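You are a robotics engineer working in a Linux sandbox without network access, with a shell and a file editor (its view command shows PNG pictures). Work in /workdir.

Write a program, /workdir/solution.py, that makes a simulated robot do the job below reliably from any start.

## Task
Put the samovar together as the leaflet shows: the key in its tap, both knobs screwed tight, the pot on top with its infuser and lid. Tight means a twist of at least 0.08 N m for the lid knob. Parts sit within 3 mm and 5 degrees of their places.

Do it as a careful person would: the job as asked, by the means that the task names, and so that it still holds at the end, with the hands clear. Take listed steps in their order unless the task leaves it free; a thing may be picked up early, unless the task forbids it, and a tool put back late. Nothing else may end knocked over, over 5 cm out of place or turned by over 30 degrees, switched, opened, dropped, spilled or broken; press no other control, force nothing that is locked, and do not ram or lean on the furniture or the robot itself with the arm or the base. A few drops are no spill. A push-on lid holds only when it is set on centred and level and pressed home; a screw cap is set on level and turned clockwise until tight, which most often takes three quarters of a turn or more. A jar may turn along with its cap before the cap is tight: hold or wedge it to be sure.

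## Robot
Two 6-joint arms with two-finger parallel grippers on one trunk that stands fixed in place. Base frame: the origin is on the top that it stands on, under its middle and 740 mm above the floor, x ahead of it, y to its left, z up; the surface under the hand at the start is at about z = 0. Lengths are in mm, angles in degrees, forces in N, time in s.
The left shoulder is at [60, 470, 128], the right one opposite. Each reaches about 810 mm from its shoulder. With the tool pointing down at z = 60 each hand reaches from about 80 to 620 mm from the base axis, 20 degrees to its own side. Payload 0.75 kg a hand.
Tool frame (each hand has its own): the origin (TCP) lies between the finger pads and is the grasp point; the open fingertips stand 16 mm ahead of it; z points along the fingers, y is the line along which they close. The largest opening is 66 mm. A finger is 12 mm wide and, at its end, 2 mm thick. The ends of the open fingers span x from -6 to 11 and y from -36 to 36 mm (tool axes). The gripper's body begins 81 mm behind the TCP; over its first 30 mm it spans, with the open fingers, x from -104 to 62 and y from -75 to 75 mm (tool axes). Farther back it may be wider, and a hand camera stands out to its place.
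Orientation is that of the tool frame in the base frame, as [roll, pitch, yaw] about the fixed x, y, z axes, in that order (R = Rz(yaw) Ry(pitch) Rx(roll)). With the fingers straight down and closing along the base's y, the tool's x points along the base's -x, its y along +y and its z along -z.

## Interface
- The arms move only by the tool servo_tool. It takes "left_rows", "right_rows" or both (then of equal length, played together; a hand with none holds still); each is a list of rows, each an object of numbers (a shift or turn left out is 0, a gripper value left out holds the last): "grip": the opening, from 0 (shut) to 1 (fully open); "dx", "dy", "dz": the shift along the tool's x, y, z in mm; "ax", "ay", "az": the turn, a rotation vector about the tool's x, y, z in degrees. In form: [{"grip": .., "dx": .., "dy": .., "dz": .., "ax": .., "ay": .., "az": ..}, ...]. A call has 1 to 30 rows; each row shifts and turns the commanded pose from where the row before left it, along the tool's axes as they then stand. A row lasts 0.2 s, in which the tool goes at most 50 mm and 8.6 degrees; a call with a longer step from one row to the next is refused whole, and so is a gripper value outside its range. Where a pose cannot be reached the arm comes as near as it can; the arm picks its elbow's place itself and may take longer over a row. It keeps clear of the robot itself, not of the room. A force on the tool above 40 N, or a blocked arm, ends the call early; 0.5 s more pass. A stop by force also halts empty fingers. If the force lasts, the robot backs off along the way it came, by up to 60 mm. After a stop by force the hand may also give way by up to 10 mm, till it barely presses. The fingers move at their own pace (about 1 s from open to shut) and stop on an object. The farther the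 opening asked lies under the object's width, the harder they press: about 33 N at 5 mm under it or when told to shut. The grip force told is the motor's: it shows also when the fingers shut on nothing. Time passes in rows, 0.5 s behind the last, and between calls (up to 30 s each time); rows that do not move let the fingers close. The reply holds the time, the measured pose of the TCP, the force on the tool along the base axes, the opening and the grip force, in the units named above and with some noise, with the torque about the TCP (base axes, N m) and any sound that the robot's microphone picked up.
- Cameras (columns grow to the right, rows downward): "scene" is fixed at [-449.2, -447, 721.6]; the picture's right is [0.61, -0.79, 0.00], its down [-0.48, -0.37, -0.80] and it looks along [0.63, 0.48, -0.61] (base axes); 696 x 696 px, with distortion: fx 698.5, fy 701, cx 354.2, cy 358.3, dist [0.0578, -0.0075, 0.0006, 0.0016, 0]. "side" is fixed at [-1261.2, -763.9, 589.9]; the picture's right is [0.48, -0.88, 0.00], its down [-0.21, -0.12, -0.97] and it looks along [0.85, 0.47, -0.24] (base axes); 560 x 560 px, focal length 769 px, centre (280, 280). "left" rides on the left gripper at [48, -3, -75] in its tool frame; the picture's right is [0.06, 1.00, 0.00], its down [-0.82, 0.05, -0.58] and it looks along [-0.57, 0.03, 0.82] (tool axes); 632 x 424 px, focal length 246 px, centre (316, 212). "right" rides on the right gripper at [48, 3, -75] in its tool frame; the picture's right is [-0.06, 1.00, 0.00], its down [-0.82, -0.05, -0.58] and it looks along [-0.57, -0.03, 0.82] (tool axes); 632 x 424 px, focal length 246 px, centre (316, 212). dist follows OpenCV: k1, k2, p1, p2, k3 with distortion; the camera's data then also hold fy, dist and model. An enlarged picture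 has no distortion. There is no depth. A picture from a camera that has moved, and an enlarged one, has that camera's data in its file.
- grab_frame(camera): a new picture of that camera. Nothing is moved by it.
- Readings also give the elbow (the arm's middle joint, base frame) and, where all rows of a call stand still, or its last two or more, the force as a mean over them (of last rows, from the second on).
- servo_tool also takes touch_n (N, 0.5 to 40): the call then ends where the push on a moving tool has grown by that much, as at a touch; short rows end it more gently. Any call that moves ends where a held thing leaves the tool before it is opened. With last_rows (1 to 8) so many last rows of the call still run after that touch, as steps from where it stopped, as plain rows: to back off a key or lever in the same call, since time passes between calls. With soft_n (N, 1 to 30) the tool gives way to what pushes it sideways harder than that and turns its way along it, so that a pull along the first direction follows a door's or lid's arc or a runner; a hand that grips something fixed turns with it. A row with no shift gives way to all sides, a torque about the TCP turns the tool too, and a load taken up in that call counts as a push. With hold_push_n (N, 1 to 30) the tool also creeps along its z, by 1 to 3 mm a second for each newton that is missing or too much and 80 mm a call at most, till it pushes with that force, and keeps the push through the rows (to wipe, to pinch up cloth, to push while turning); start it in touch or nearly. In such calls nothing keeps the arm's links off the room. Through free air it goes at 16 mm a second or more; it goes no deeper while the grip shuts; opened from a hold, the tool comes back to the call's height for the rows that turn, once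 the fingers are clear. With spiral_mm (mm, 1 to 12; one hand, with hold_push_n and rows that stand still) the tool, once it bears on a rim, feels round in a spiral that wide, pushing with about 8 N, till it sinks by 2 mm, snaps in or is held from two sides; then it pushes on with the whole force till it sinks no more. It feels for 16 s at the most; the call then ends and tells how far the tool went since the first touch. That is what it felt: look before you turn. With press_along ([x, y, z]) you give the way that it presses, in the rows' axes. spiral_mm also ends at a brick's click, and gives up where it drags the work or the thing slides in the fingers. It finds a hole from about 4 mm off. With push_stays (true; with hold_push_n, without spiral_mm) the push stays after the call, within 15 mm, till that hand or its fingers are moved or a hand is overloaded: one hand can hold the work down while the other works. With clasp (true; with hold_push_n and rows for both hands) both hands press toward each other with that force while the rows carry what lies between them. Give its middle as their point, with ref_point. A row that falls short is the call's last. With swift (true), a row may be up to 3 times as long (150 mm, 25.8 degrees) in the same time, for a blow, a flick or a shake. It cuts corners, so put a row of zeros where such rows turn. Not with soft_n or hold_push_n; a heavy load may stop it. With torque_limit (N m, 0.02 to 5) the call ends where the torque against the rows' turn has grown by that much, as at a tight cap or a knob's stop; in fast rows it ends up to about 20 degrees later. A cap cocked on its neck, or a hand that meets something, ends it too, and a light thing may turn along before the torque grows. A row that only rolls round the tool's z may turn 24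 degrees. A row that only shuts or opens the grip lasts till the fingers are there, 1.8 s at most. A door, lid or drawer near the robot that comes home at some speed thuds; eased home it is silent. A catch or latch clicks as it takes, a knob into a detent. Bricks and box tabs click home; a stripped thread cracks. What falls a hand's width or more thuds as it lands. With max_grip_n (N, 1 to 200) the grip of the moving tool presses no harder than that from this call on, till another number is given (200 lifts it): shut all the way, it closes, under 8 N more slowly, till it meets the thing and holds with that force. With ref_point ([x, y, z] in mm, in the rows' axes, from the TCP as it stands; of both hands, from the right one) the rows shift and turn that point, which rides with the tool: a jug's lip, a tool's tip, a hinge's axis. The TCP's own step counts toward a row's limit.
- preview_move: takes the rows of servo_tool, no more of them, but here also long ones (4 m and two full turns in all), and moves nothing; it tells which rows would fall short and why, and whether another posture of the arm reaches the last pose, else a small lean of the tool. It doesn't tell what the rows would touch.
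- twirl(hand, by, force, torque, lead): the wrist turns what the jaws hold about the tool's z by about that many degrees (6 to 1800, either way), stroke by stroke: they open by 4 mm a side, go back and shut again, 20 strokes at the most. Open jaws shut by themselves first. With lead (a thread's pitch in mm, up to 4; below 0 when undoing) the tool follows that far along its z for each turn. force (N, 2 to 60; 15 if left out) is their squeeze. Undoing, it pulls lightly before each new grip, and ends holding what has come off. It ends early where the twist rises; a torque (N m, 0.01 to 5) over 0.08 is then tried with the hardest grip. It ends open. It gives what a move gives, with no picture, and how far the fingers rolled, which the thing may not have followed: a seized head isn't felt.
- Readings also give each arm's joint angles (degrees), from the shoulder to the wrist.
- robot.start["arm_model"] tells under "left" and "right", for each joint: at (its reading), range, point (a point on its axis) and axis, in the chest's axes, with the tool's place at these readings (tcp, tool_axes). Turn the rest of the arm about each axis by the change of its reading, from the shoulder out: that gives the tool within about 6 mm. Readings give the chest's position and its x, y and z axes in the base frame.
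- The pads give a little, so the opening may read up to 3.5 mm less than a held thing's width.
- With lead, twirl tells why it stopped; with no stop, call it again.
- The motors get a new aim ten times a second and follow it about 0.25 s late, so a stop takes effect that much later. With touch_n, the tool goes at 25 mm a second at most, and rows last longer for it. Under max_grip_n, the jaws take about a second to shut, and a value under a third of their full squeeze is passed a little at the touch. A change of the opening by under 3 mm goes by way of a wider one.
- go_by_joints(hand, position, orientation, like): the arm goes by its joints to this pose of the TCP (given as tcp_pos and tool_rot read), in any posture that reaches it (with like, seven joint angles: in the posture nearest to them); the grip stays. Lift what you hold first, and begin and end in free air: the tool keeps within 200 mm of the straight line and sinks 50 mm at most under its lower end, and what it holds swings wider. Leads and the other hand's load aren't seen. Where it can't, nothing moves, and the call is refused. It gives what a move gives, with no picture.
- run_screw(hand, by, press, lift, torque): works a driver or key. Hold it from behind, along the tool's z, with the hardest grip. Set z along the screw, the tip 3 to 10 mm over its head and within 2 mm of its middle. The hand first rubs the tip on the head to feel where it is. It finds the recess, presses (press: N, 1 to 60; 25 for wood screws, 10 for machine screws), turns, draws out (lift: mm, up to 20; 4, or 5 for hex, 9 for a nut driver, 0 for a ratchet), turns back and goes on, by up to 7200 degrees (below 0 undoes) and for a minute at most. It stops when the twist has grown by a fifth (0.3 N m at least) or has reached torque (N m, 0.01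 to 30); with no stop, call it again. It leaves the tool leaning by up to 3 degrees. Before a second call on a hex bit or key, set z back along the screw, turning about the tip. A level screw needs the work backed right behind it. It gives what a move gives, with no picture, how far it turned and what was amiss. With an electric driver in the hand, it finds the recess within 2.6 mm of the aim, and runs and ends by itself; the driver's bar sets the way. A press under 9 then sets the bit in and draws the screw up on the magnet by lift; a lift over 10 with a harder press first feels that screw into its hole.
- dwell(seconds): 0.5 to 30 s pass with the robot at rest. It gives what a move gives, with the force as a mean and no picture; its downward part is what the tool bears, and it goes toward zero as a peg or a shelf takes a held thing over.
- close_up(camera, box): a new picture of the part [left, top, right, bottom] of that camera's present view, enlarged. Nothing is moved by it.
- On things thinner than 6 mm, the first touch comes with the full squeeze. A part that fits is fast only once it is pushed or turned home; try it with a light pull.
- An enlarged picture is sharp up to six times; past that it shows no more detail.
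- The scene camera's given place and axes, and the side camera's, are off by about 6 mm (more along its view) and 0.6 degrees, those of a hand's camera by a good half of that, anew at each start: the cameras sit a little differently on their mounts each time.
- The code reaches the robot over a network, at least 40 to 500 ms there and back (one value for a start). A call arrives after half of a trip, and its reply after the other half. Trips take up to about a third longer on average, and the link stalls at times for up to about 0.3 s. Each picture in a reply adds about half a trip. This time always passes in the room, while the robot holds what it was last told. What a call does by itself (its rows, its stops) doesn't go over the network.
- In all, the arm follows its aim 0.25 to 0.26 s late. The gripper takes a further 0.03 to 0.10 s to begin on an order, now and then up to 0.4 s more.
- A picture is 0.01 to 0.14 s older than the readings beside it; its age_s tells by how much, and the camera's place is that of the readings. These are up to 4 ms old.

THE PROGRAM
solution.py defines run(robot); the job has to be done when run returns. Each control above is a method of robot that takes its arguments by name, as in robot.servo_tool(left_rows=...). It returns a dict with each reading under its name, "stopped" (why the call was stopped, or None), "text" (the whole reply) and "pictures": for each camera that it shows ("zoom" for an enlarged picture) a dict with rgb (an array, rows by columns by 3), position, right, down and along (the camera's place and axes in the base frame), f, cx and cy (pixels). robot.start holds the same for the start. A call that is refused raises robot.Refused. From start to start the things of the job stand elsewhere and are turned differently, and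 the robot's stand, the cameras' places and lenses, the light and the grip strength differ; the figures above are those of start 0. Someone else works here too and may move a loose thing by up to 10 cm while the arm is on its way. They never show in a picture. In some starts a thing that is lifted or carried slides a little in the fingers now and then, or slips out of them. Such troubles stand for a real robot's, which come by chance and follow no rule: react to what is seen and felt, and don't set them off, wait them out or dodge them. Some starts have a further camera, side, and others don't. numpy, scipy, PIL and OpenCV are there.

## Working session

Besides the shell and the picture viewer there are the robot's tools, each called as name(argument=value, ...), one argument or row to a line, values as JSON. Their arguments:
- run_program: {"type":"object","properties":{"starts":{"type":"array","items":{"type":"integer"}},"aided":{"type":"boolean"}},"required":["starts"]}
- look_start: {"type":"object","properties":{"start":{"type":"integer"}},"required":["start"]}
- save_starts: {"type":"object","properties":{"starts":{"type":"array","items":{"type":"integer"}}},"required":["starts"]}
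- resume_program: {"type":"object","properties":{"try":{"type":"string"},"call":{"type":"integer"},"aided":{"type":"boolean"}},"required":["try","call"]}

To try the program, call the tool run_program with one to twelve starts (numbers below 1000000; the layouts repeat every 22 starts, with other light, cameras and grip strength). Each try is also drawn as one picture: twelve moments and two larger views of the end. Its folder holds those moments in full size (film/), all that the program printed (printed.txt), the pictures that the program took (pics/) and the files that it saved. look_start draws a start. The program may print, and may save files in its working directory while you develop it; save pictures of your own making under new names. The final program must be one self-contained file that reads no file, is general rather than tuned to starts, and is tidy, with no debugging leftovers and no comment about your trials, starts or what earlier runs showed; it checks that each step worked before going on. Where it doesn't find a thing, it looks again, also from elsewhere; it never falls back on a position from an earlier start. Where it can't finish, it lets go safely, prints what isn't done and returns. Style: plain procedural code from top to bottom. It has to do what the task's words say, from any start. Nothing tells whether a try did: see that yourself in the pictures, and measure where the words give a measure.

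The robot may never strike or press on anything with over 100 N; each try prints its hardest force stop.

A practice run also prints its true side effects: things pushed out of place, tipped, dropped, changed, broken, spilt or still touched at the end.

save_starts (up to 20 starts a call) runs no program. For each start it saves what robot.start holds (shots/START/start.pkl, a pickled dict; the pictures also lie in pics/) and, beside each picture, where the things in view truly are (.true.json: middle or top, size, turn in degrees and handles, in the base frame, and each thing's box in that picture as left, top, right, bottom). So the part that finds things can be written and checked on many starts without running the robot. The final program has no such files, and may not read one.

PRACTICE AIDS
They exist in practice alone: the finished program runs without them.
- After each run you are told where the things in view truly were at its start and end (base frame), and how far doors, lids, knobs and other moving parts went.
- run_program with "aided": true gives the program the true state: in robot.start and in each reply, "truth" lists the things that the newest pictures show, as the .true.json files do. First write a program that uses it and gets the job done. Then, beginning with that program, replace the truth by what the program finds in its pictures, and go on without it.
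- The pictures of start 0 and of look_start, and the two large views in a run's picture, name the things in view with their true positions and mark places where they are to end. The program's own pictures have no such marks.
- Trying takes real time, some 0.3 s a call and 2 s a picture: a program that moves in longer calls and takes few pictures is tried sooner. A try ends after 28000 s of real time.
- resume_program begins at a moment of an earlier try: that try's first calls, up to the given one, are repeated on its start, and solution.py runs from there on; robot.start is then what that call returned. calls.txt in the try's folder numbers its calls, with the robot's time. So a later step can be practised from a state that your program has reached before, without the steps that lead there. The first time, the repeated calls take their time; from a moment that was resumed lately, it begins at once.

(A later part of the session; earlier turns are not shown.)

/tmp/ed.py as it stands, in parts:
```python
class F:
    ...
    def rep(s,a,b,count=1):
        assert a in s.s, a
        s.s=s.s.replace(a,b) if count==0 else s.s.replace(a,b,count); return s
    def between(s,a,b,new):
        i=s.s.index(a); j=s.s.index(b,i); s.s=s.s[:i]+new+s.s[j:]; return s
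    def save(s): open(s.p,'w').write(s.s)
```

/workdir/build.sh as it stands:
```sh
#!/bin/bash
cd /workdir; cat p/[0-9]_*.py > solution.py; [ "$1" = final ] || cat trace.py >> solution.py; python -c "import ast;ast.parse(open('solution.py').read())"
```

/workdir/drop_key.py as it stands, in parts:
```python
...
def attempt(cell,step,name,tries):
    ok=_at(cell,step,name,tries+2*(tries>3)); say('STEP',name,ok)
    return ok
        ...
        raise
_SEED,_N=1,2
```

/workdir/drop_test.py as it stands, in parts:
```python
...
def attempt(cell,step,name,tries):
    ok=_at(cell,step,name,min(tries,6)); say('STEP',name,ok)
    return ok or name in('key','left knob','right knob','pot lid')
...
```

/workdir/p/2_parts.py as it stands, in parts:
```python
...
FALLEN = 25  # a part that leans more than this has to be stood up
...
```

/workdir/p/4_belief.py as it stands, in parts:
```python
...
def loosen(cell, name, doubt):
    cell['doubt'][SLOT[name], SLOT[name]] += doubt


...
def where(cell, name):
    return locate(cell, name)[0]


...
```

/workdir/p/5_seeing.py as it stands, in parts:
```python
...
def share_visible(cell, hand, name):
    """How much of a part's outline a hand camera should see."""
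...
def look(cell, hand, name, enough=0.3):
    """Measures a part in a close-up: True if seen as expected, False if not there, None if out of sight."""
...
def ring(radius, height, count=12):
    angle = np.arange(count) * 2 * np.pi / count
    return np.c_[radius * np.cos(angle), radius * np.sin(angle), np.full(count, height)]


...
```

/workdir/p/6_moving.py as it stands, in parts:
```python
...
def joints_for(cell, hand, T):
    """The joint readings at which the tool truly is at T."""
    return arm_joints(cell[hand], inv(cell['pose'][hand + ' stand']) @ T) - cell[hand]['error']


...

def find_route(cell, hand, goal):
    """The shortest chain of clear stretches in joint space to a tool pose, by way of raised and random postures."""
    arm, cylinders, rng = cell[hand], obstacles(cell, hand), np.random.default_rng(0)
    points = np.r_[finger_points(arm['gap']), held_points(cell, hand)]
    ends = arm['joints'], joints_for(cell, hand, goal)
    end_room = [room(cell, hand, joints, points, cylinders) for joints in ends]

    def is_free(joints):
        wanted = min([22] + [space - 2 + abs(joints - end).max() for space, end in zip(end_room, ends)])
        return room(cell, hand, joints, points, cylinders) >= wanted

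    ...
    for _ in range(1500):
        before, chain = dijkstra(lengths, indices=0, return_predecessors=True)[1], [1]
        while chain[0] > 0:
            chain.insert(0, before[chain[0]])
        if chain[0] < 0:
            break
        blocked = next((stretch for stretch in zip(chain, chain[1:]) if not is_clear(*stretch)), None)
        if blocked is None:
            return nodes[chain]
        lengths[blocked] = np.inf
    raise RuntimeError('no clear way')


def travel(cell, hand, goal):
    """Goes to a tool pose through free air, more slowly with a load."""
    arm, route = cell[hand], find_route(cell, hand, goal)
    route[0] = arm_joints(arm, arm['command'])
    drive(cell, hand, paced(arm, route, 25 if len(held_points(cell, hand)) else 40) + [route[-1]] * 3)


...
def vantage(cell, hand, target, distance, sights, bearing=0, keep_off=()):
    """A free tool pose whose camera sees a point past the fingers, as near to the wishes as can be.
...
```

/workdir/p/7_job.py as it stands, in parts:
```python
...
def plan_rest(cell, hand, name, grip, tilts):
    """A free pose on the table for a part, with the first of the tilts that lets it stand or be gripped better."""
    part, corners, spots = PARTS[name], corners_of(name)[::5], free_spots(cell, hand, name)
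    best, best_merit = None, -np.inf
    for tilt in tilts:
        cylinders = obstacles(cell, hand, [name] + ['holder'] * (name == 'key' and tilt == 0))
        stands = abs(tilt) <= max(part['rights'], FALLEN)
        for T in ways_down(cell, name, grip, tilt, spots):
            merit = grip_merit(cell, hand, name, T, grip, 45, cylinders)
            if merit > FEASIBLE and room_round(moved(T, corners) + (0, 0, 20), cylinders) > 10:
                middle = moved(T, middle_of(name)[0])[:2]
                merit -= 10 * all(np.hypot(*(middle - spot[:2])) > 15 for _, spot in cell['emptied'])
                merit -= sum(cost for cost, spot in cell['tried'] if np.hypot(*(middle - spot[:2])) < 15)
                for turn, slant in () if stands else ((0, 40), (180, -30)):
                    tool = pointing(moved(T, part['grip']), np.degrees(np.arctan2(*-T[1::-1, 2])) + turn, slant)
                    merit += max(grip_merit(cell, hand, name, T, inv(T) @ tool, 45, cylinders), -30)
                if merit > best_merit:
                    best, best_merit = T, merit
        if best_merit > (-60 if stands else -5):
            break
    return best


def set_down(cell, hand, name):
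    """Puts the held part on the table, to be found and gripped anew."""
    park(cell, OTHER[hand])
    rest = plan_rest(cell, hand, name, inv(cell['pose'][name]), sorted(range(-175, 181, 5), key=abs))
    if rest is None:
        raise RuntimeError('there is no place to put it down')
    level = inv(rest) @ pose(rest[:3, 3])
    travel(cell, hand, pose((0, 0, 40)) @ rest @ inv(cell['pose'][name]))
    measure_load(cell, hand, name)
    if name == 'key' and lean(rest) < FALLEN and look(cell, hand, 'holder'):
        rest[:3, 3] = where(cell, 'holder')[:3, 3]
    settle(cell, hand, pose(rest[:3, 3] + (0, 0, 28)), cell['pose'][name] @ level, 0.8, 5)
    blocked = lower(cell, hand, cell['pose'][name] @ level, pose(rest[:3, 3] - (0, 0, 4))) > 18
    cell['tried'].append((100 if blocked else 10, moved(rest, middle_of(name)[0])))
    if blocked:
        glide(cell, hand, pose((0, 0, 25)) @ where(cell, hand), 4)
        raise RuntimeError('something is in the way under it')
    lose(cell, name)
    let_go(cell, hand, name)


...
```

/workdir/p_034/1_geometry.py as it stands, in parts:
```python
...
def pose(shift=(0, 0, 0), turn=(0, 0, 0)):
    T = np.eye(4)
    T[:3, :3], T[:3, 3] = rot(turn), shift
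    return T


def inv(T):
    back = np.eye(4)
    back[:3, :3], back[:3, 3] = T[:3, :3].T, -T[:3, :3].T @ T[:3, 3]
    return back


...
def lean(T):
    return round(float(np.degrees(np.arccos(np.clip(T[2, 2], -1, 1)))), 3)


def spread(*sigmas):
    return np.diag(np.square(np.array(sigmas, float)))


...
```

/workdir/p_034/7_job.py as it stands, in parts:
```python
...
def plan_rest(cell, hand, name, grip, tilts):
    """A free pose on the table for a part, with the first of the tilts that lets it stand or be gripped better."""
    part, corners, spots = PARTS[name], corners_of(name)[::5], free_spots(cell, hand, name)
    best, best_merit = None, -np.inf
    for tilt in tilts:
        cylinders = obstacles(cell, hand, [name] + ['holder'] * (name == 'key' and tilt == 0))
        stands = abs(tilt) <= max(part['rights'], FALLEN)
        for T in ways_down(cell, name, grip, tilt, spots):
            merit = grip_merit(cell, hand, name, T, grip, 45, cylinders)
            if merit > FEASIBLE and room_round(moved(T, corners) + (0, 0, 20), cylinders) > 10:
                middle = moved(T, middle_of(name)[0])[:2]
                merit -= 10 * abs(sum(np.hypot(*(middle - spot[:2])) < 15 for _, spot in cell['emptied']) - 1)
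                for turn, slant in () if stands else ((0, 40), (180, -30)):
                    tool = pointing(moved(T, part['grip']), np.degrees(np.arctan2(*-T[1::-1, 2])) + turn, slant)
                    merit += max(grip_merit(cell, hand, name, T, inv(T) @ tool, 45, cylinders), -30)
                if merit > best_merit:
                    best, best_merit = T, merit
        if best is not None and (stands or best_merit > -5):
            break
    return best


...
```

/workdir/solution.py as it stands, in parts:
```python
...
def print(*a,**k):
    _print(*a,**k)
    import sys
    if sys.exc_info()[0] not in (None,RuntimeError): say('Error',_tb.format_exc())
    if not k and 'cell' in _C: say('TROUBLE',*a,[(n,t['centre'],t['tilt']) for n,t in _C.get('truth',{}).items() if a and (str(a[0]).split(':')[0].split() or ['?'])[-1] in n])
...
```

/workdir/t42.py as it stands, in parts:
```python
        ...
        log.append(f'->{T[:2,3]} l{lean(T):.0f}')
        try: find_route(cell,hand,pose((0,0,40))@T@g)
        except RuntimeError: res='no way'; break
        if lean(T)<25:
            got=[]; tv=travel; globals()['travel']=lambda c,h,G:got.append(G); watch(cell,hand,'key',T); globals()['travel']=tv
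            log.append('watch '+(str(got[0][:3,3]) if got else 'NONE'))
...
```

```bash
cd /workdir && cat > e1.py <<'E'
from ed import F
f=F('p/6_moving.py')
f.rep('def find_route(cell, hand, goal):','def find_route(cell, hand, goal, clearance):')
f.rep('wanted = min([22] + ','wanted = min([clearance] + ')
f.rep('''            return nodes[chain]
        lengths[blocked] = np.inf
    raise RuntimeError('no clear way')
''','''            return list(nodes[chain])
        lengths[blocked] = np.inf
    return []
''')
f.rep('''    arm, route = cell[hand], find_route(cell, hand, goal)
''','''    arm, route = cell[hand], find_route(cell, hand, goal, 22) or find_route(cell, hand, goal, 12)
    if not route:
        raise RuntimeError('no clear way')
''').save()
f=F('p/7_job.py')
f.rep('''        if best_merit > (-60 if stands else -5):
''','''        if best is not None and (stands or best_merit > -5):
''')
f.rep('''def set_down(cell, hand, name):
''','''def measure_holder(cell, hand):
    """Looks past the key in the hand at its holder, which may have slid with the tray; returns its place."""
    loosen(cell, 'holder', spread(4, 4, 0, 0, 0, 0))
    for aside in ring(45, 0, 4):
        goal = vantage(cell, hand, where(cell, 'holder')[:3, 3] + aside, 170, (25, 15, 35, 5))
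        if goal is not None:
            travel(cell, hand, goal)
            if look(cell, hand, 'holder', 0.7):
                break
    return where(cell, 'holder')[:3, 3]


def set_down(cell, hand, name):
''')
f.rep('''    level = inv(rest) @ pose(rest[:3, 3])
    travel(''','''    if name == 'key' and lean(rest) < FALLEN and 'holder' in cell['pose']:
        rest[:3, 3] = measure_holder(cell, hand)
    level = inv(rest) @ pose(rest[:3, 3])
    travel(''')
f.rep('''    if name == 'key' and lean(rest) < FALLEN and look(cell, hand, 'holder'):
        rest[:3, 3] = where(cell, 'holder')[:3, 3]
''','')
f.rep('(100 if blocked else 10,','(30 if blocked else 10,').save()
E
PYTHONPATH=. python e1.py && ./build.sh && sed -i 's/find_route(cell,hand,pose((0,0,40))@T@g)/find_route(cell,hand,pose((0,0,40))@T@g,22) or find_route(cell,hand,pose((0,0,40))@T@g,12) or 1\/0/; s/except RuntimeError: res=.no way./except ZeroDivisionError: res="no way"/' t42.py && python - <<'E'
s=open('/workdir/t42.py').read()
a=s.index("            got=[]; tv=travel"); b=s.index("        else:\n            m=moved")
s=s[:a]+'''            vis=[]
            for aside in ring(45,0,4):
                G=vantage(cell,hand,H[:3,3]+aside,170,(25,15,35,5))
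                if G is None: vis.append('-'); continue
                cell[hand]['joints']=joints_for(cell,hand,G); vis.append(f"{share_visible(cell,hand,'holder'):.1f}")
            log.append('vis '+' '.join(vis))
'''+s[b:]
open('/workdir/t42.py','w').write(s)
E
(python t42.py 3 60 > /tmp/a1.txt 2>&1 & python t42.py 4 60 > /tmp/a2.txt 2>&1; wait); cat /tmp/a1.txt /tmp/a2.txt | cut -c1-170 | head -36; sed -n '/^def ways_down/,/^def watch/p' p/7_job.py
```

```text
ok 17 d=24 w32/t65 ->[ 36. 234.] l0 vis 1.0 1.0 1.0 1.0 w32/t0
ok 1 d=69 w12/t80 ->[59. 69.] l100 w32/t50 ->[ 52. 229.] l0 vis 1.0 1.0 1.0 0.7 w32/t5
ok 10 d=48 w12/t110 ->[104. 104.] l110 w12/t90 ->[101.  69.] l100 w32/t55 ->[ 72. 210.] l0 vis 1.0 1.0 1.0 0.8 w32/t0
ok 0 d=49 w32/t80 ->[ 74. 215.] l0 vis 1.0 1.0 1.0 0.8 w32/t0
ok 1 d=64 w12/t80 ->[59. 69.] l100 w32/t50 ->[ 52. 229.] l0 vis 1.0 1.0 1.0 0.7 w32/t5
ok 6 d=42 w12/t80 ->[59. 69.] l90 w32/t50 ->[ 58. 245.] l0 vis 1.0 1.0 1.0 0.7 w32/t0
ok 20 d=42 w12/t80 ->[59. 69.] l100 w32/t50 ->[ 48. 233.] l0 vis 1.0 1.0 1.0 0.7 w32/t0
ok 15 d=54 w12/t90 ->[60. 70.] l110 w32/t50 ->[ 36. 228.] l0 vis 1.0 1.0 1.0 0.7 w32/t0
ok 13 d=87 w32/t70 ->[ 25. 234.] l0 vis 1.0 1.0 1.0 0.6 w32/t0
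ok 9 d=30 w12/t90 ->[101.  69.] l100 w32/t50 ->[ 53. 210.] l0 vis 1.0 1.0 1.0 0.7 w32/t5
ok 17 d=48 w32/t70 ->[ 36. 234.] l0 vis 1.0 1.0 1.0 0.6 w32/t0
no grip 9 d=28 knob 36
ok 5 d=32 w32/t80 ->[65. 64.] l90 w32/t50 ->[ 34. 212.] l0 vis 1.0 1.0 1.0 0.7 w32/t5
ok 9 d=50 w32/t60 ->[ 53. 210.] l0 vis 1.0 1.0 1.0 1.0 w32/t0
ok 1 d=50 w20/t80 ->[59. 69.] l90 w32/t50 ->[ 52. 229.] l0 vis 1.0 1.0 1.0 0.7 w32/t5
ok 4 d=35 w32/t65 ->[ 37. 233.] l0 vis 1.0 1.0 1.0 1.0 w32/t0
ok 20 d=32 w12/t80 ->[59. 69.] l100 w32/t50 ->[ 48. 233.] l0 vis 1.0 1.0 1.0 0.7 w32/t0
ok 5 d=40 w12/t80 ->[65. 64.] l90 w32/t50 ->[ 34. 212.] l0 vis 1.0 1.0 1.0 0.7 w32/t5
ok 13 d=56 w32/t70 ->[ 25. 234.] l0 vis 1.0 1.0 1.0 0.6 w32/t0
ok 15 d=51 w32/t55 ->[ 36. 228.] l0 vis 1.0 1.0 1.0 0.7 w32/t0
{'ok': 19, 'no grip': 1}
ok 15 d=62 w12/t80 ->[59. 69.] l100 w32/t50 ->[ 36. 228.] l0 vis 1.0 1.0 1.0 0.7 w32/t0
ok 20 d=57 w20/t80 ->[59. 69.] l90 w32/t50 ->[ 48. 233.] l0 vis 1.0 1.0 1.0 0.7 w32/t0
ok 3 d=35 w12/t80 ->[65. 64.] l90 w32/t50 ->[ 45. 218.] l0 vis 1.0 1.0 1.0 0.7 w32/t5
ok 17 d=74 w32/t70 ->[ 36. 234.] l0 vis 1.0 1.0 1.0 0.6 w32/t0
ok 6 d=50 w32/t65 ->[ 58. 245.] l0 vis 1.0 1.0 1.0 1.0 w32/t0
ok 20 d=72 w32/t75 ->[ 48. 233.] l0 vis 1.0 1.0 1.0 0.7 w32/t0
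ok 3 d=39 w32/t80 ->[ 45. 218.] l0 vis 1.0 1.0 1.0 0.7 w32/t0
ok 1 d=93 w32/t75 ->[ 52. 229.] l0 vis 1.0 1.0 1.0 0.7 w32/t0
no grip 6 d=31 knob 33
ok 4 d=59 w20/t80 ->[106.  95.] l90 w32/t55 ->[ 37. 233.] l0 vis 1.0 1.0 1.0 0.7 w32/t0
ok 20 d=56 w32/t110 ->[59. 69.] l95 w32/t50 ->[ 48. 233.] l0 vis 1.0 1.0 1.0 0.7 w32/t0
ok 16 d=61 w32/t75 ->[ 59. 234.] l0 vis 1.0 1.0 1.0 0.7 w32/t0
ok 17 d=28 w32/t80 ->[59. 69.] l90 w32/t50 ->[ 36. 234.] l0 vis 1.0 1.0 1.0 0.7 w32/t0
ok 13 d=36 w32/t65 ->[65. 84.] l90 w32/t50 ->[ 25. 234.] l0 vis 1.0 1.0 1.0 0.7 w32/t0
ok 15 d=101 w20/t80 ->[59. 69.] l90 w32/t50 ->[ 36. 228.] l0 vis 1.0 1.0 1.0 0.7 w32/t0
def ways_down(cell, name, grip, tilt, spots):
    """Poses for a part with this tilt between the fingers: on these spots, or in its holder."""
    part, corners = PARTS[name], corners_of(name)
    turns = [pose(turn=(0, 0, a)) @ pose(turn=tilt * unit(grip[:3, 1] * (1, 1, 0))) for a in range(0, 360, 15)]
    if name == 'key' and tilt == 0 and 'holder' in cell['pose']:
        return [pose(where(cell, 'holder')[:3, 3]) @ turn for turn in turns]
    if abs(tilt) > part['rights'] and min(abs(abs(tilt) - np.abs(part['lies']))) > 12:
        return []
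    return [resting(name, turn, spot, corners) for spot in spots for turn in turns if (turn @ grip)[2, 2] < -0.4]


def plan_rest(cell, hand, name, grip, tilts):
    """A free pose on the table for a part, with the first of the tilts that lets it stand or be gripped better."""
    part, corners, spots = PARTS[name], corners_of(name)[::5], free_spots(cell, hand, name)
    best, best_merit = None, -np.inf
    for tilt in tilts:
        cylinders = obstacles(cell, hand, [name] + ['holder'] * (name == 'key' and tilt == 0))
        stands = abs(tilt) <= max(part['rights'], FALLEN)
        for T in ways_down(cell, name, grip, tilt, spots):
            merit = grip_merit(cell, hand, name, T, grip, 45, cylinders)
            if merit > FEASIBLE and room_round(moved(T, corners) + (0, 0, 20), cylinders) > 10:
                middle = moved(T, middle_of(name)[0])[:2]
                merit -= 10 * all(np.hypot(*(middle - spot[:2])) > 15 for _, spot in cell['emptied'])
                merit -= sum(cost for cost, spot in cell['tried'] if np.hypot(*(middle - spot[:2])) < 15)
                for turn, slant in () if stands else ((0, 40), (180, -30)):
                    tool = pointing(moved(T, part['grip']), np.degrees(np.arctan2(*-T[1::-1, 2])) + turn, slant)
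                    merit += max(grip_merit(cell, hand, name, T, inv(T) @ tool, 45, cylinders), -30)
                if merit > best_merit:
                    best, best_merit = T, merit
        if best is not None and (stands or best_merit > -5):
            break
    return best


def measure_holder(cell, hand):
    """Looks past the key in the hand at its holder, which may have slid with the tray; returns its place."""
    loosen(cell, 'holder', spread(4, 4, 0, 0, 0, 0))
    for aside in ring(45, 0, 4):
        goal = vantage(cell, hand, where(cell, 'holder')[:3, 3] + aside, 170, (25, 15, 35, 5))
        if goal is not None:
            travel(cell, hand, goal)
            if look(cell, hand, 'holder', 0.7):
                break
    return where(cell, 'holder')[:3, 3]


def set_down(cell, hand, name):
    """Puts the held part on the table, to be found and gripped anew."""
    park(cell, OTHER[hand])
    rest = plan_rest(cell, hand, name, inv(cell['pose'][name]), sorted(range(-175, 181, 5), key=abs))
    if rest is None:
        raise RuntimeError('there is no place to put it down')
    if name == 'key' and lean(rest) < FALLEN and 'holder' in cell['pose']:
        rest[:3, 3] = measure_holder(cell, hand)
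    level = inv(rest) @ pose(rest[:3, 3])
    travel(cell, hand, pose((0, 0, 40)) @ rest @ inv(cell['pose'][name]))
    measure_load(cell, hand, name)
    settle(cell, hand, pose(rest[:3, 3] + (0, 0, 28)), cell['pose'][name] @ level, 0.8, 5)
    blocked = lower(cell, hand, cell['pose'][name] @ level, pose(rest[:3, 3] - (0, 0, 4))) > 18
    cell['tried'].append((30 if blocked else 10, moved(rest, middle_of(name)[0])))
    if blocked:
        glide(cell, hand, pose((0, 0, 25)) @ where(cell, hand), 4)
        raise RuntimeError('something is in the way under it')
    lose(cell, name)
    let_go(cell, hand, name)


def watch(cell, hand, name, seat):
```

```bash
cd /workdir && cat > e1.py <<'E'
from ed import F
f=F('p/7_job.py')
f.between('''    for aside in ring(45, 0, 4):
''','''    return where(cell, 'holder')[:3, 3]''','''    goal = vantage(cell, hand, where(cell, 'holder')[:3, 3] + (45, 0, 0), 170, (25, 15, 35, 5))
    if goal is not None:
        travel(cell, hand, goal)
        look(cell, hand, 'holder')
''').save()
f=F('drop_key.py')
f.rep('_SEED,_N=1,2','_SEED,_N=1,1').rep('tries+2*(tries>3)','min(tries,6)').save()
E
PYTHONPATH=. python e1.py && ./build.sh && MD=/tmp/m1 ONLY=1 timeout 300 python mock.py 0 "side:key:99:90:110:190" 2>&1 | tail -5 | cut -c1-200; cat drop_key.py >> solution.py
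```

```text
key: the held thing left the tool
The samovar is put together.
calls 97 pics 59 sim 198 cpu 15 ['pot', 'pot lid', 'crown', 'infuser', 'left knob', 'right knob', 'lid'] []
```

run_program(
  starts=[185,187,188,189,190,191,192,193],
  aided=true,
)

```text
start 185: the program ran to its end; ended at 432 s after 225 calls; force stops 0; side effects: none; picture: runs/036_start185/film.png
truly, at the start (base frame, mm): brass samovar middle [216.0, -11.0, 92.0], turned -91.0 degrees; tap key middle [53.0, 210.0, 38.0], turned -81.0 degrees; samovar lid middle [192.0, 287.0, 26.0], turned -81.0 degrees; samovar crown middle [78.0, -308.0, 24.0], turned -83.0 degrees; flowered samovar pot middle [235.0, -255.0, 44.0], turned -83.0 degrees; tea infuser middle [122.0, -209.0, 26.0], turned -83.0 degrees; china pot lid middle [169.0, -330.0, 21.0], turned -83.0 degrees; lid knob middle [50.0, 326.0, 18.0], turned -81.0 degrees; lid knob middle [58.0, 272.0, 18.0], turned -81.0 degrees; samovar leaflet middle [480.0, 324.0, 133.0], turned -95.0 degrees; green tray middle [153.0, -263.0, 7.0], turned -83.0 degrees; green tray middle [143.0, 280.0, 15.0], turned -81.0 degrees
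truly, at the end (base frame, mm): brass samovar middle [216.0, -11.0, 92.0], turned -91.0 degrees; tap key middle [136.0, -11.0, 110.0], turned -91.0 degrees; samovar lid middle [193.0, 289.0, 26.0], turned -82.0 degrees; samovar crown middle [78.0, -308.0, 24.0], turned -83.0 degrees; flowered samovar pot middle [235.0, -255.0, 44.0], turned -83.0 degrees; tea infuser middle [122.0, -209.0, 26.0], turned -83.0 degrees; china pot lid middle [169.0, -330.0, 21.0], turned -83.0 degrees; lid knob middle [50.0, 328.0, 18.0], turned -82.0 degrees; lid knob middle [56.0, 277.0, 18.0], turned -77.0 degrees; green tray middle [153.0, -263.0, 7.0], turned -83.0 degrees; green tray middle [143.0, 281.0, 15.0], turned -82.0 degrees; samovar leaflet middle [480.0, 324.0, 133.0], turned -95.0 degrees
key: DROPPED
The samovar is put together.

start 187: the program ran to its end; ended at 292 s after 163 calls; force stops 0; side effects: none; picture: runs/036_start187/film.png
truly, at the start (base frame, mm): brass samovar middle [198.0, 29.0, 92.0], turned -92.0 degrees; tap key middle [73.0, 219.0, 38.0], turned -83.0 degrees; samovar lid middle [216.0, 291.0, 26.0], turned -83.0 degrees; samovar crown middle [77.0, -289.0, 24.0], turned -91.0 degrees; flowered samovar pot middle [239.0, -259.0, 44.0], turned -91.0 degrees; tea infuser middle [133.0, -197.0, 26.0], turned -91.0 degrees; china pot lid middle [164.0, -324.0, 21.0], turned -91.0 degrees; lid knob middle [75.0, 335.0, 18.0], turned -83.0 degrees; lid knob middle [81.0, 280.0, 18.0], turned -83.0 degrees; samovar leaflet middle [495.0, 242.0, 133.0], turned -99.0 degrees; green tray middle [166.0, 285.0, 15.0], turned -83.0 degrees; green tray middle [157.0, -256.0, 7.0], turned -91.0 degrees
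truly, at the end (base frame, mm): brass samovar middle [198.0, 29.0, 92.0], turned -92.0 degrees; tap key middle [118.0, 31.0, 110.0], turned -92.0 degrees; samovar lid middle [214.0, 291.0, 26.0], turned -84.0 degrees; samovar crown middle [77.0, -289.0, 24.0], turned -91.0 degrees; flowered samovar pot middle [239.0, -259.0, 44.0], turned -91.0 degrees; tea infuser middle [133.0, -197.0, 26.0], turned -91.0 degrees; china pot lid middle [164.0, -324.0, 21.0], turned -91.0 degrees; lid knob middle [73.0, 336.0, 18.0], turned -84.0 degrees; lid knob middle [79.0, 281.0, 18.0], turned -84.0 degrees; green tray middle [164.0, 286.0, 15.0], turned -84.0 degrees; green tray middle [157.0, -256.0, 7.0], turned -91.0 degrees; samovar leaflet middle [495.0, 242.0, 133.0], turned -99.0 degrees
key: DROPPED
The samovar is put together.

start 188: the program ran to its end; ended at 802 s after 409 calls; force stops 0; side effects: none; picture: runs/036_start188/film.png
truly, at the start (base frame, mm): brass samovar middle [203.0, 32.0, 92.0], turned -87.0 degrees; tap key middle [41.0, 237.0, 38.0], turned -91.0 degrees; samovar lid middle [192.0, 290.0, 26.0], turned -91.0 degrees; samovar crown middle [83.0, -281.0, 24.0], turned -85.0 degrees; flowered samovar pot middle [241.0, -233.0, 44.0], turned -85.0 degrees; tea infuser middle [129.0, -183.0, 26.0], turned -85.0 degrees; china pot lid middle [173.0, -306.0, 21.0], turned -85.0 degrees; lid knob middle [58.0, 352.0, 18.0], turned -91.0 degrees; lid knob middle [57.0, 297.0, 18.0], turned -91.0 degrees; samovar leaflet middle [488.0, 336.0, 133.0], turned -87.0 degrees; green tray middle [142.0, 291.0, 15.0], turned -91.0 degrees; green tray middle [159.0, -239.0, 7.0], turned -85.0 degrees
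truly, at the end (base frame, mm): brass samovar middle [203.0, 32.0, 92.0], turned -87.0 degrees; tap key middle [124.0, 28.0, 110.0], turned -87.0 degrees; samovar lid middle [189.0, 289.0, 26.0], turned -91.0 degrees; samovar crown middle [83.0, -281.0, 24.0], turned -85.0 degrees; flowered samovar pot middle [241.0, -233.0, 44.0], turned -85.0 degrees; tea infuser middle [129.0, -183.0, 26.0], turned -85.0 degrees; china pot lid middle [173.0, -306.0, 21.0], turned -85.0 degrees; lid knob middle [55.0, 351.0, 18.0], turned -91.0 degrees; lid knob middle [54.0, 296.0, 18.0], turned -91.0 degrees; green tray middle [159.0, -239.0, 7.0], turned -85.0 degrees; green tray middle [139.0, 290.0, 15.0], turned -91.0 degrees; samovar leaflet middle [488.0, 336.0, 133.0], turned -87.0 degrees
key: DROPPED
key: stopped in row 12 (left hand): the held thing left the tool; the commanded pose is now the measured one
key: the fingers did not get to it
key: the fingers did not get to it
The samovar is put together.

start 189: the program ran to its end; ended at 628 s after 325 calls; force stops 0; side effects: none; picture: runs/036_start189/film.png
truly, at the start (base frame, mm): brass samovar middle [201.0, 33.0, 92.0], turned -87.0 degrees; tap key middle [25.0, 234.0, 38.0], turned -87.0 degrees; samovar lid middle [172.0, 296.0, 26.0], turned -87.0 degrees; samovar crown middle [109.0, -324.0, 24.0], turned -73.0 degrees; flowered samovar pot middle [255.0, -245.0, 44.0], turned -73.0 degrees; tea infuser middle [135.0, -219.0, 26.0], turned -73.0 degrees; china pot lid middle [203.0, -330.0, 21.0], turned -73.0 degrees; lid knob middle [34.0, 350.0, 18.0], turned -87.0 degrees; lid knob middle [37.0, 295.0, 18.0], turned -87.0 degrees; samovar leaflet middle [474.0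, 308.0, 133.0], turned -90.0 degrees; green tray middle [122.0, 294.0, 15.0], turned -87.0 degrees; green tray middle [176.0, -267.0, 7.0], turned -73.0 degrees
truly, at the end (base frame, mm): brass samovar middle [201.0, 33.0, 92.0], turned -87.0 degrees; tap key middle [121.0, 28.0, 110.0], turned 93.0 degrees; samovar lid middle [173.0, 299.0, 26.0], turned -88.0 degrees; samovar crown middle [109.0, -324.0, 24.0], turned -73.0 degrees; flowered samovar pot middle [255.0, -245.0, 44.0], turned -73.0 degrees; tea infuser middle [135.0, -219.0, 26.0], turned -73.0 degrees; china pot lid middle [203.0, -330.0, 21.0], turned -73.0 degrees; lid knob middle [36.0, 354.0, 18.0], turned -88.0 degrees; lid knob middle [37.0, 299.0, 18.0], turned -88.0 degrees; green tray middle [176.0, -267.0, 7.0], turned -73.0 degrees; green tray middle [123.0, 297.0, 15.0], turned -88.0 degrees; samovar leaflet middle [474.0, 308.0, 133.0], turned -90.0 degrees
key: DROPPED
The samovar is put together.

start 190: the program ran to its end; ended at 416 s after 196 calls; force stops 0; side effects: none; picture: runs/036_start190/film.png
truly, at the start (base frame, mm): brass samovar middle [197.0, -5.0, 92.0], turned -88.0 degrees; tap key middle [60.0, 212.0, 38.0], turned -93.0 degrees; samovar lid middle [213.0, 259.0, 26.0], turned -93.0 degrees; samovar crown middle [105.0, -303.0, 24.0], turned -86.0 degrees; flowered samovar pot middle [264.0, -258.0, 44.0], turned -86.0 degrees; tea infuser middle [153.0, -206.0, 26.0], turned -86.0 degrees; china pot lid middle [195.0, -330.0, 21.0], turned -86.0 degrees; lid knob middle [81.0, 326.0, 18.0], turned -93.0 degrees; lid knob middle [78.0, 271.0, 18.0], turned -93.0 degrees; samovar leaflet middle [513.0, 306.0, 133.0],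 turned -81.0 degrees; green tray middle [182.0, -262.0, 7.0], turned -86.0 degrees; green tray middle [163.0, 262.0, 15.0], turned -93.0 degrees
truly, at the end (base frame, mm): brass samovar middle [197.0, -5.0, 92.0], turned -88.0 degrees; tap key middle [117.0, -7.0, 110.0], turned 93.0 degrees; samovar lid middle [212.0, 262.0, 26.0], turned -94.0 degrees; samovar crown middle [105.0, -303.0, 24.0], turned -86.0 degrees; flowered samovar pot middle [264.0, -258.0, 44.0], turned -86.0 degrees; tea infuser middle [153.0, -206.0, 26.0], turned -86.0 degrees; china pot lid middle [195.0, -330.0, 21.0], turned -86.0 degrees; lid knob middle [81.0, 331.0, 18.0], turned -94.0 degrees; lid knob middle [77.0, 286.0, 18.0], turned -96.0 degrees; green tray middle [182.0, -262.0, 7.0], turned -86.0 degrees; green tray middle [162.0, 265.0, 15.0], turned -94.0 degrees; samovar leaflet middle [513.0, 306.0, 133.0], turned -81.0 degrees
key: DROPPED
The samovar is put together.

start 191: the program ran to its end; ended at 446 s after 221 calls; force stops 0; side effects: none; picture: runs/036_start191/film.png
truly, at the start (base frame, mm): brass samovar middle [197.0, -2.0, 92.0], turned -94.0 degrees; tap key middle [36.0, 228.0, 38.0], turned -92.0 degrees; samovar lid middle [188.0, 276.0, 26.0], turned -92.0 degrees; samovar crown middle [90.0, -305.0, 24.0], turned -85.0 degrees; flowered samovar pot middle [249.0, -258.0, 44.0], turned -85.0 degrees; tea infuser middle [137.0, -208.0, 26.0], turned -85.0 degrees; china pot lid middle [181.0, -331.0, 21.0], turned -85.0 degrees; lid knob middle [56.0, 342.0, 18.0], turned -92.0 degrees; lid knob middle [53.0, 287.0, 18.0], turned -92.0 degrees; samovar leaflet middle [505.0, 268.0, 133.0], turned -101.0 degrees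; green tray middle [167.0, -264.0, 7.0], turned -85.0 degrees; green tray middle [138.0, 279.0, 15.0], turned -92.0 degrees
truly, at the end (base frame, mm): brass samovar middle [197.0, -2.0, 92.0], turned -94.0 degrees; tap key middle [118.0, 3.0, 110.0], turned -94.0 degrees; samovar lid middle [185.0, 276.0, 26.0], turned -94.0 degrees; samovar crown middle [90.0, -305.0, 24.0], turned -85.0 degrees; flowered samovar pot middle [249.0, -258.0, 44.0], turned -85.0 degrees; tea infuser middle [137.0, -208.0, 26.0], turned -85.0 degrees; china pot lid middle [181.0, -331.0, 21.0], turned -85.0 degrees; lid knob middle [54.0, 345.0, 18.0], turned -94.0 degrees; lid knob middle [50.0, 290.0, 18.0], turned -94.0 degrees; green tray middle [167.0, -264.0, 7.0], turned -85.0 degrees; green tray middle [135.0, 280.0, 15.0], turned -94.0 degrees; samovar leaflet middle [505.0, 268.0, 133.0], turned -101.0 degrees
key: DROPPED
The samovar is put together.

start 192: the program ran to its end; ended at 499 s after 262 calls; force stops 0; side effects: none; picture: runs/036_start192/film.png
truly, at the start (base frame, mm): brass samovar middle [202.0, 37.0, 92.0], turned -91.0 degrees; tap key middle [59.0, 234.0, 38.0], turned -89.0 degrees; samovar lid middle [208.0, 293.0, 26.0], turned -89.0 degrees; samovar crown middle [93.0, -321.0, 24.0], turned -76.0 degrees; flowered samovar pot middle [242.0, -248.0, 44.0], turned -76.0 degrees; tea infuser middle [124.0, -217.0, 26.0], turned -76.0 degrees; china pot lid middle [187.0, -331.0, 21.0], turned -76.0 degrees; lid knob middle [71.0, 350.0, 18.0], turned -89.0 degrees; lid knob middle [73.0, 295.0, 18.0], turned -89.0 degrees; samovar leaflet middle [505.0, 251.0, 133.0], turned -82.0 degrees; green tray middle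 [158.0, 292.0, 15.0], turned -89.0 degrees; green tray middle [162.0, -267.0, 7.0], turned -76.0 degrees
truly, at the end (base frame, mm): brass samovar middle [202.0, 37.0, 92.0], turned -91.0 degrees; tap key middle [123.0, 37.0, 110.0], turned 90.0 degrees; samovar lid middle [207.0, 294.0, 26.0], turned -89.0 degrees; samovar crown middle [93.0, -321.0, 24.0], turned -76.0 degrees; flowered samovar pot middle [242.0, -248.0, 44.0], turned -76.0 degrees; tea infuser middle [124.0, -217.0, 26.0], turned -76.0 degrees; china pot lid middle [187.0, -331.0, 21.0], turned -76.0 degrees; lid knob middle [71.0, 352.0, 18.0], turned -89.0 degrees; lid knob middle [78.0, 309.0, 18.0], turned -96.0 degrees; green tray middle [157.0, 293.0, 15.0], turned -89.0 degrees; green tray middle [162.0, -267.0, 7.0], turned -76.0 degrees; samovar leaflet middle [505.0, 251.0, 133.0], turned -82.0 degrees
key: DROPPED
The samovar is put together.

start 193: the program ran to its end; ended at 238 s after 161 calls; force stops 0; side effects: none; picture: runs/036_start193/film.png
truly, at the start (base frame, mm): brass samovar middle [233.0, 2.0, 92.0], turned -92.0 degrees; tap key middle [36.0, 234.0, 38.0], turned -95.0 degrees; samovar lid middle [190.0, 277.0, 26.0], turned -95.0 degrees; samovar crown middle [112.0, -308.0, 24.0], turned -87.0 degrees; flowered samovar pot middle [272.0, -267.0, 44.0], turned -87.0 degrees; tea infuser middle [162.0, -213.0, 26.0], turned -87.0 degrees; china pot lid middle [201.0, -337.0, 21.0], turned -87.0 degrees; lid knob middle [60.0, 348.0, 18.0], turned -95.0 degrees; lid knob middle [56.0, 293.0, 18.0], turned -95.0 degrees; samovar leaflet middle [491.0, 334.0, 133.0], turned -85.0 degrees; green tray middle [190.0, -269.0, 7.0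], turned -87.0 degrees; green tray middle [140.0, 281.0, 15.0], turned -95.0 degrees
truly, at the end (base frame, mm): brass samovar middle [233.0, 2.0, 92.0], turned -92.0 degrees; tap key middle [153.0, 4.0, 110.0], turned -92.0 degrees; samovar lid middle [190.0, 278.0, 26.0], turned -95.0 degrees; samovar crown middle [112.0, -308.0, 24.0], turned -87.0 degrees; flowered samovar pot middle [272.0, -267.0, 44.0], turned -87.0 degrees; tea infuser middle [162.0, -213.0, 26.0], turned -87.0 degrees; china pot lid middle [201.0, -337.0, 21.0], turned -87.0 degrees; lid knob middle [61.0, 349.0, 18.0], turned -95.0 degrees; lid knob middle [56.0, 295.0, 18.0], turned -95.0 degrees; green tray middle [190.0, -269.0, 7.0], turned -87.0 degrees; green tray middle [140.0, 282.0, 15.0], turned -95.0 degrees; samovar leaflet middle [491.0, 334.0, 133.0], turned -85.0 degrees
key: DROPPED
The samovar is put together.
```

```bash
cd /workdir && ./build.sh final && awk 'length>120{print FILENAME": "FNR": "length}' p/*.py; python - <<'E'
import ast,re
s=open('/workdir/solution.py').read(); t=ast.parse(s)
names=[n.name for n in t.body if isinstance(n,ast.FunctionDef)]+[x.id for n in t.body if isinstance(n,ast.Assign) for x in ast.walk(n.targets[0]) if isinstance(x,ast.Name)]
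print('unused',[n for n in names if len(re.findall(r'\b'+n+r'\b',s))<2])
for f in ast.walk(t):
    if isinstance(f,ast.FunctionDef):
        st={x.id for x in ast.walk(f) if isinstance(x,ast.Name) and isinstance(x.ctx,ast.Store)}|{a.arg for a in f.args.args}; ld={x.id for x in ast.walk(f) if isinstance(x,ast.Name) and isinstance(x.ctx,ast.Load)}
        if st-ld-{'_'}: print(f.name,st-ld-{'_'})
print(len(s.split('\n')))
E
rm -rf p_037; cp -r p p_037; cp solution.py solution_037.py; cat ends.py; head -3 ends033.txt; grep -E "TROUBLE|DROP|plan |REST|lowered|see left holder" runs/036_start188/trace.txt | cut -c1-140
```

```text
unused []
ease {'cell', 'hand'}
1964
"""Offsets of the reported true end poses from their places. Rows: x y z yaw of body, key, lid, crown, pot, infuser, pot lid, knob, knob."""
import sys, numpy as np
names = 'key lid crown pot infuser potlid knob knob'.split()
for line in open(sys.argv[1]):
    if not line.strip(): continue
    s, rest = line.split(':')
    r = np.array([[float(v) for v in item.split()] for item in rest.split(',')])
    a = np.radians(r[0, 3]); R = np.array([[np.cos(a), -np.sin(a)], [np.sin(a), np.cos(a)]])
    axis = r[0, :2] + R @ (0, 36.3)
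    b = np.radians(r[2, 3]); L = np.array([np.cos(b), np.sin(b)])
    want = [(*(axis + R @ (0, -115.5)), 109.6), (*axis, 197.9), (*axis, 217.5), (*(axis + R @ (0.95, 0)), 260.3), (*axis, 280.2), (*axis, 312)]
    off = [np.linalg.norm(r[i + 1, :3] - w) for i, w in enumerate(want)]
    off += [min(np.linalg.norm(r[i, :3] - (*(r[2, :2] + k * 55.7 * L), 200.4)) for k in (1, -1)) for i in (7, 8)]
    yaw = lambda i, m: (r[i, 3] - r[0, 3] + m / 2) % m - m / 2
    print(s, ' '.join(f'{n} {o:.1f}' for n, o in zip(names, off)), f'| max {max(off):.1f} | yaw key {yaw(1,180):.0f} lid {yaw(2,360):.0f} pot {yaw(4,360):.0f}')
212: 200 -4 92 -88, 121 -8 110 -88, 236 -3 198 -88, 237 -3 217 -4, 236 -5 260 -87, 236 -3 280 176, 236 -2 312 -163, 234 53 200 82, 238 -58 200 9
213: 197 -2 92 -94, 118 4 110 -93, 234 -4 198 -94, 234 -4 217 123, 234 -5 260 -94, 234 -4 280 13, 235 -4 312 30, 230 -59 200 71, 238 52 200 -73
214: 203 36 92 -92, 124 39 110 -91, 239 37 198 -93, 239 37 217 168, 239 34 260 -93, 239 36 280 -171, 240 37 312 -138, 236 -19 200 163, 242 93 200 -85
[73] plan left key tilt 5 tool 5 joints [-97.4  -3.  127.5   2.2  55.2 -97.7]
[92] DROP key [ 49.3 233.9  50.8]
[92] TROUBLE key: DROPPED [('tap key', [88.0, 275.0, 13.0], 97)]
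[101] plan left key tilt -80 tool 18 joints [-74.3 -10.8 145.9 -20.9  29.3  43.7]
[116] REST left key [65.7 84.3 12.1] lean 95 joints [-82.5  21.4 110.1 -17.2  36.9  49.3]
[142] lowered 3.2
[149] plan left key tilt 70 tool 30 joints [-73.3  12.  129.6 -55.8  20.4 -83.2]
[171] REST left key [ 39.6 240.3   8.2] lean 0 joints [-119.3   39.8  101.6   25.7  103.6 -157.8]
[173]   see left holder #139 share 0.63 sig 1.2 d [-0.6 -0.5  1.6] [-0.4 -0.9 -0.3] 
[197] lowered 4.4
[205] plan left key tilt 5 tool 5 joints [ -97.1   -0.9  125.6    1.7   57.9 -127.2]
[221] TROUBLE key: stopped in row 12 (left hand): the held thing left the tool; the commanded pose is now the measured one [('tap key', [76.
[229] plan left key tilt -60 tool 40 joints [-57.8  16.2 130.  -65.   45.4 135.7]
[237] TROUBLE key: the fingers did not get to it [('tap key', [76.0, 152.0, 9.0], 99)]
[239] plan left key tilt -60 tool 39 joints [-58.2  16.8 128.7 -62.8  46.5 132.5]
[248] TROUBLE key: the fingers did not get to it [('tap key', [76.0, 152.0, 9.0], 99)]
[250] plan left key tilt -80 tool 19 joints [-79.1  15.  120.  -30.5  38.5  84.8]
[270] REST left key [66.6 83.8 12.1] lean 95 joints [-82.7  21.2 110.6 -17.4  35.5  47.2]
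[297] lowered 3.5
[304] plan left key tilt 70 tool 29 joints [-73.8  12.8 128.6 -53.5  20.8 -89.4]
[326] REST left key [ 37.1 238.2   8.2] lean 0 joints [-113.6   43.3   95.5   19.4  108.9 -161.4]
[328]   see left holder #271 share 0.64 sig 1.2 d [-1.3  0.6  1.1] [-0.6 -0.7 -0.4] 
[350] lowered 5.3
[366] plan left key tilt 5 tool 5 joints [ -97.2   -0.   124.7    0.7   58.8 -141.4]
[404] lowered 0.3
[409] TROUBLE The samovar is put together. []
```

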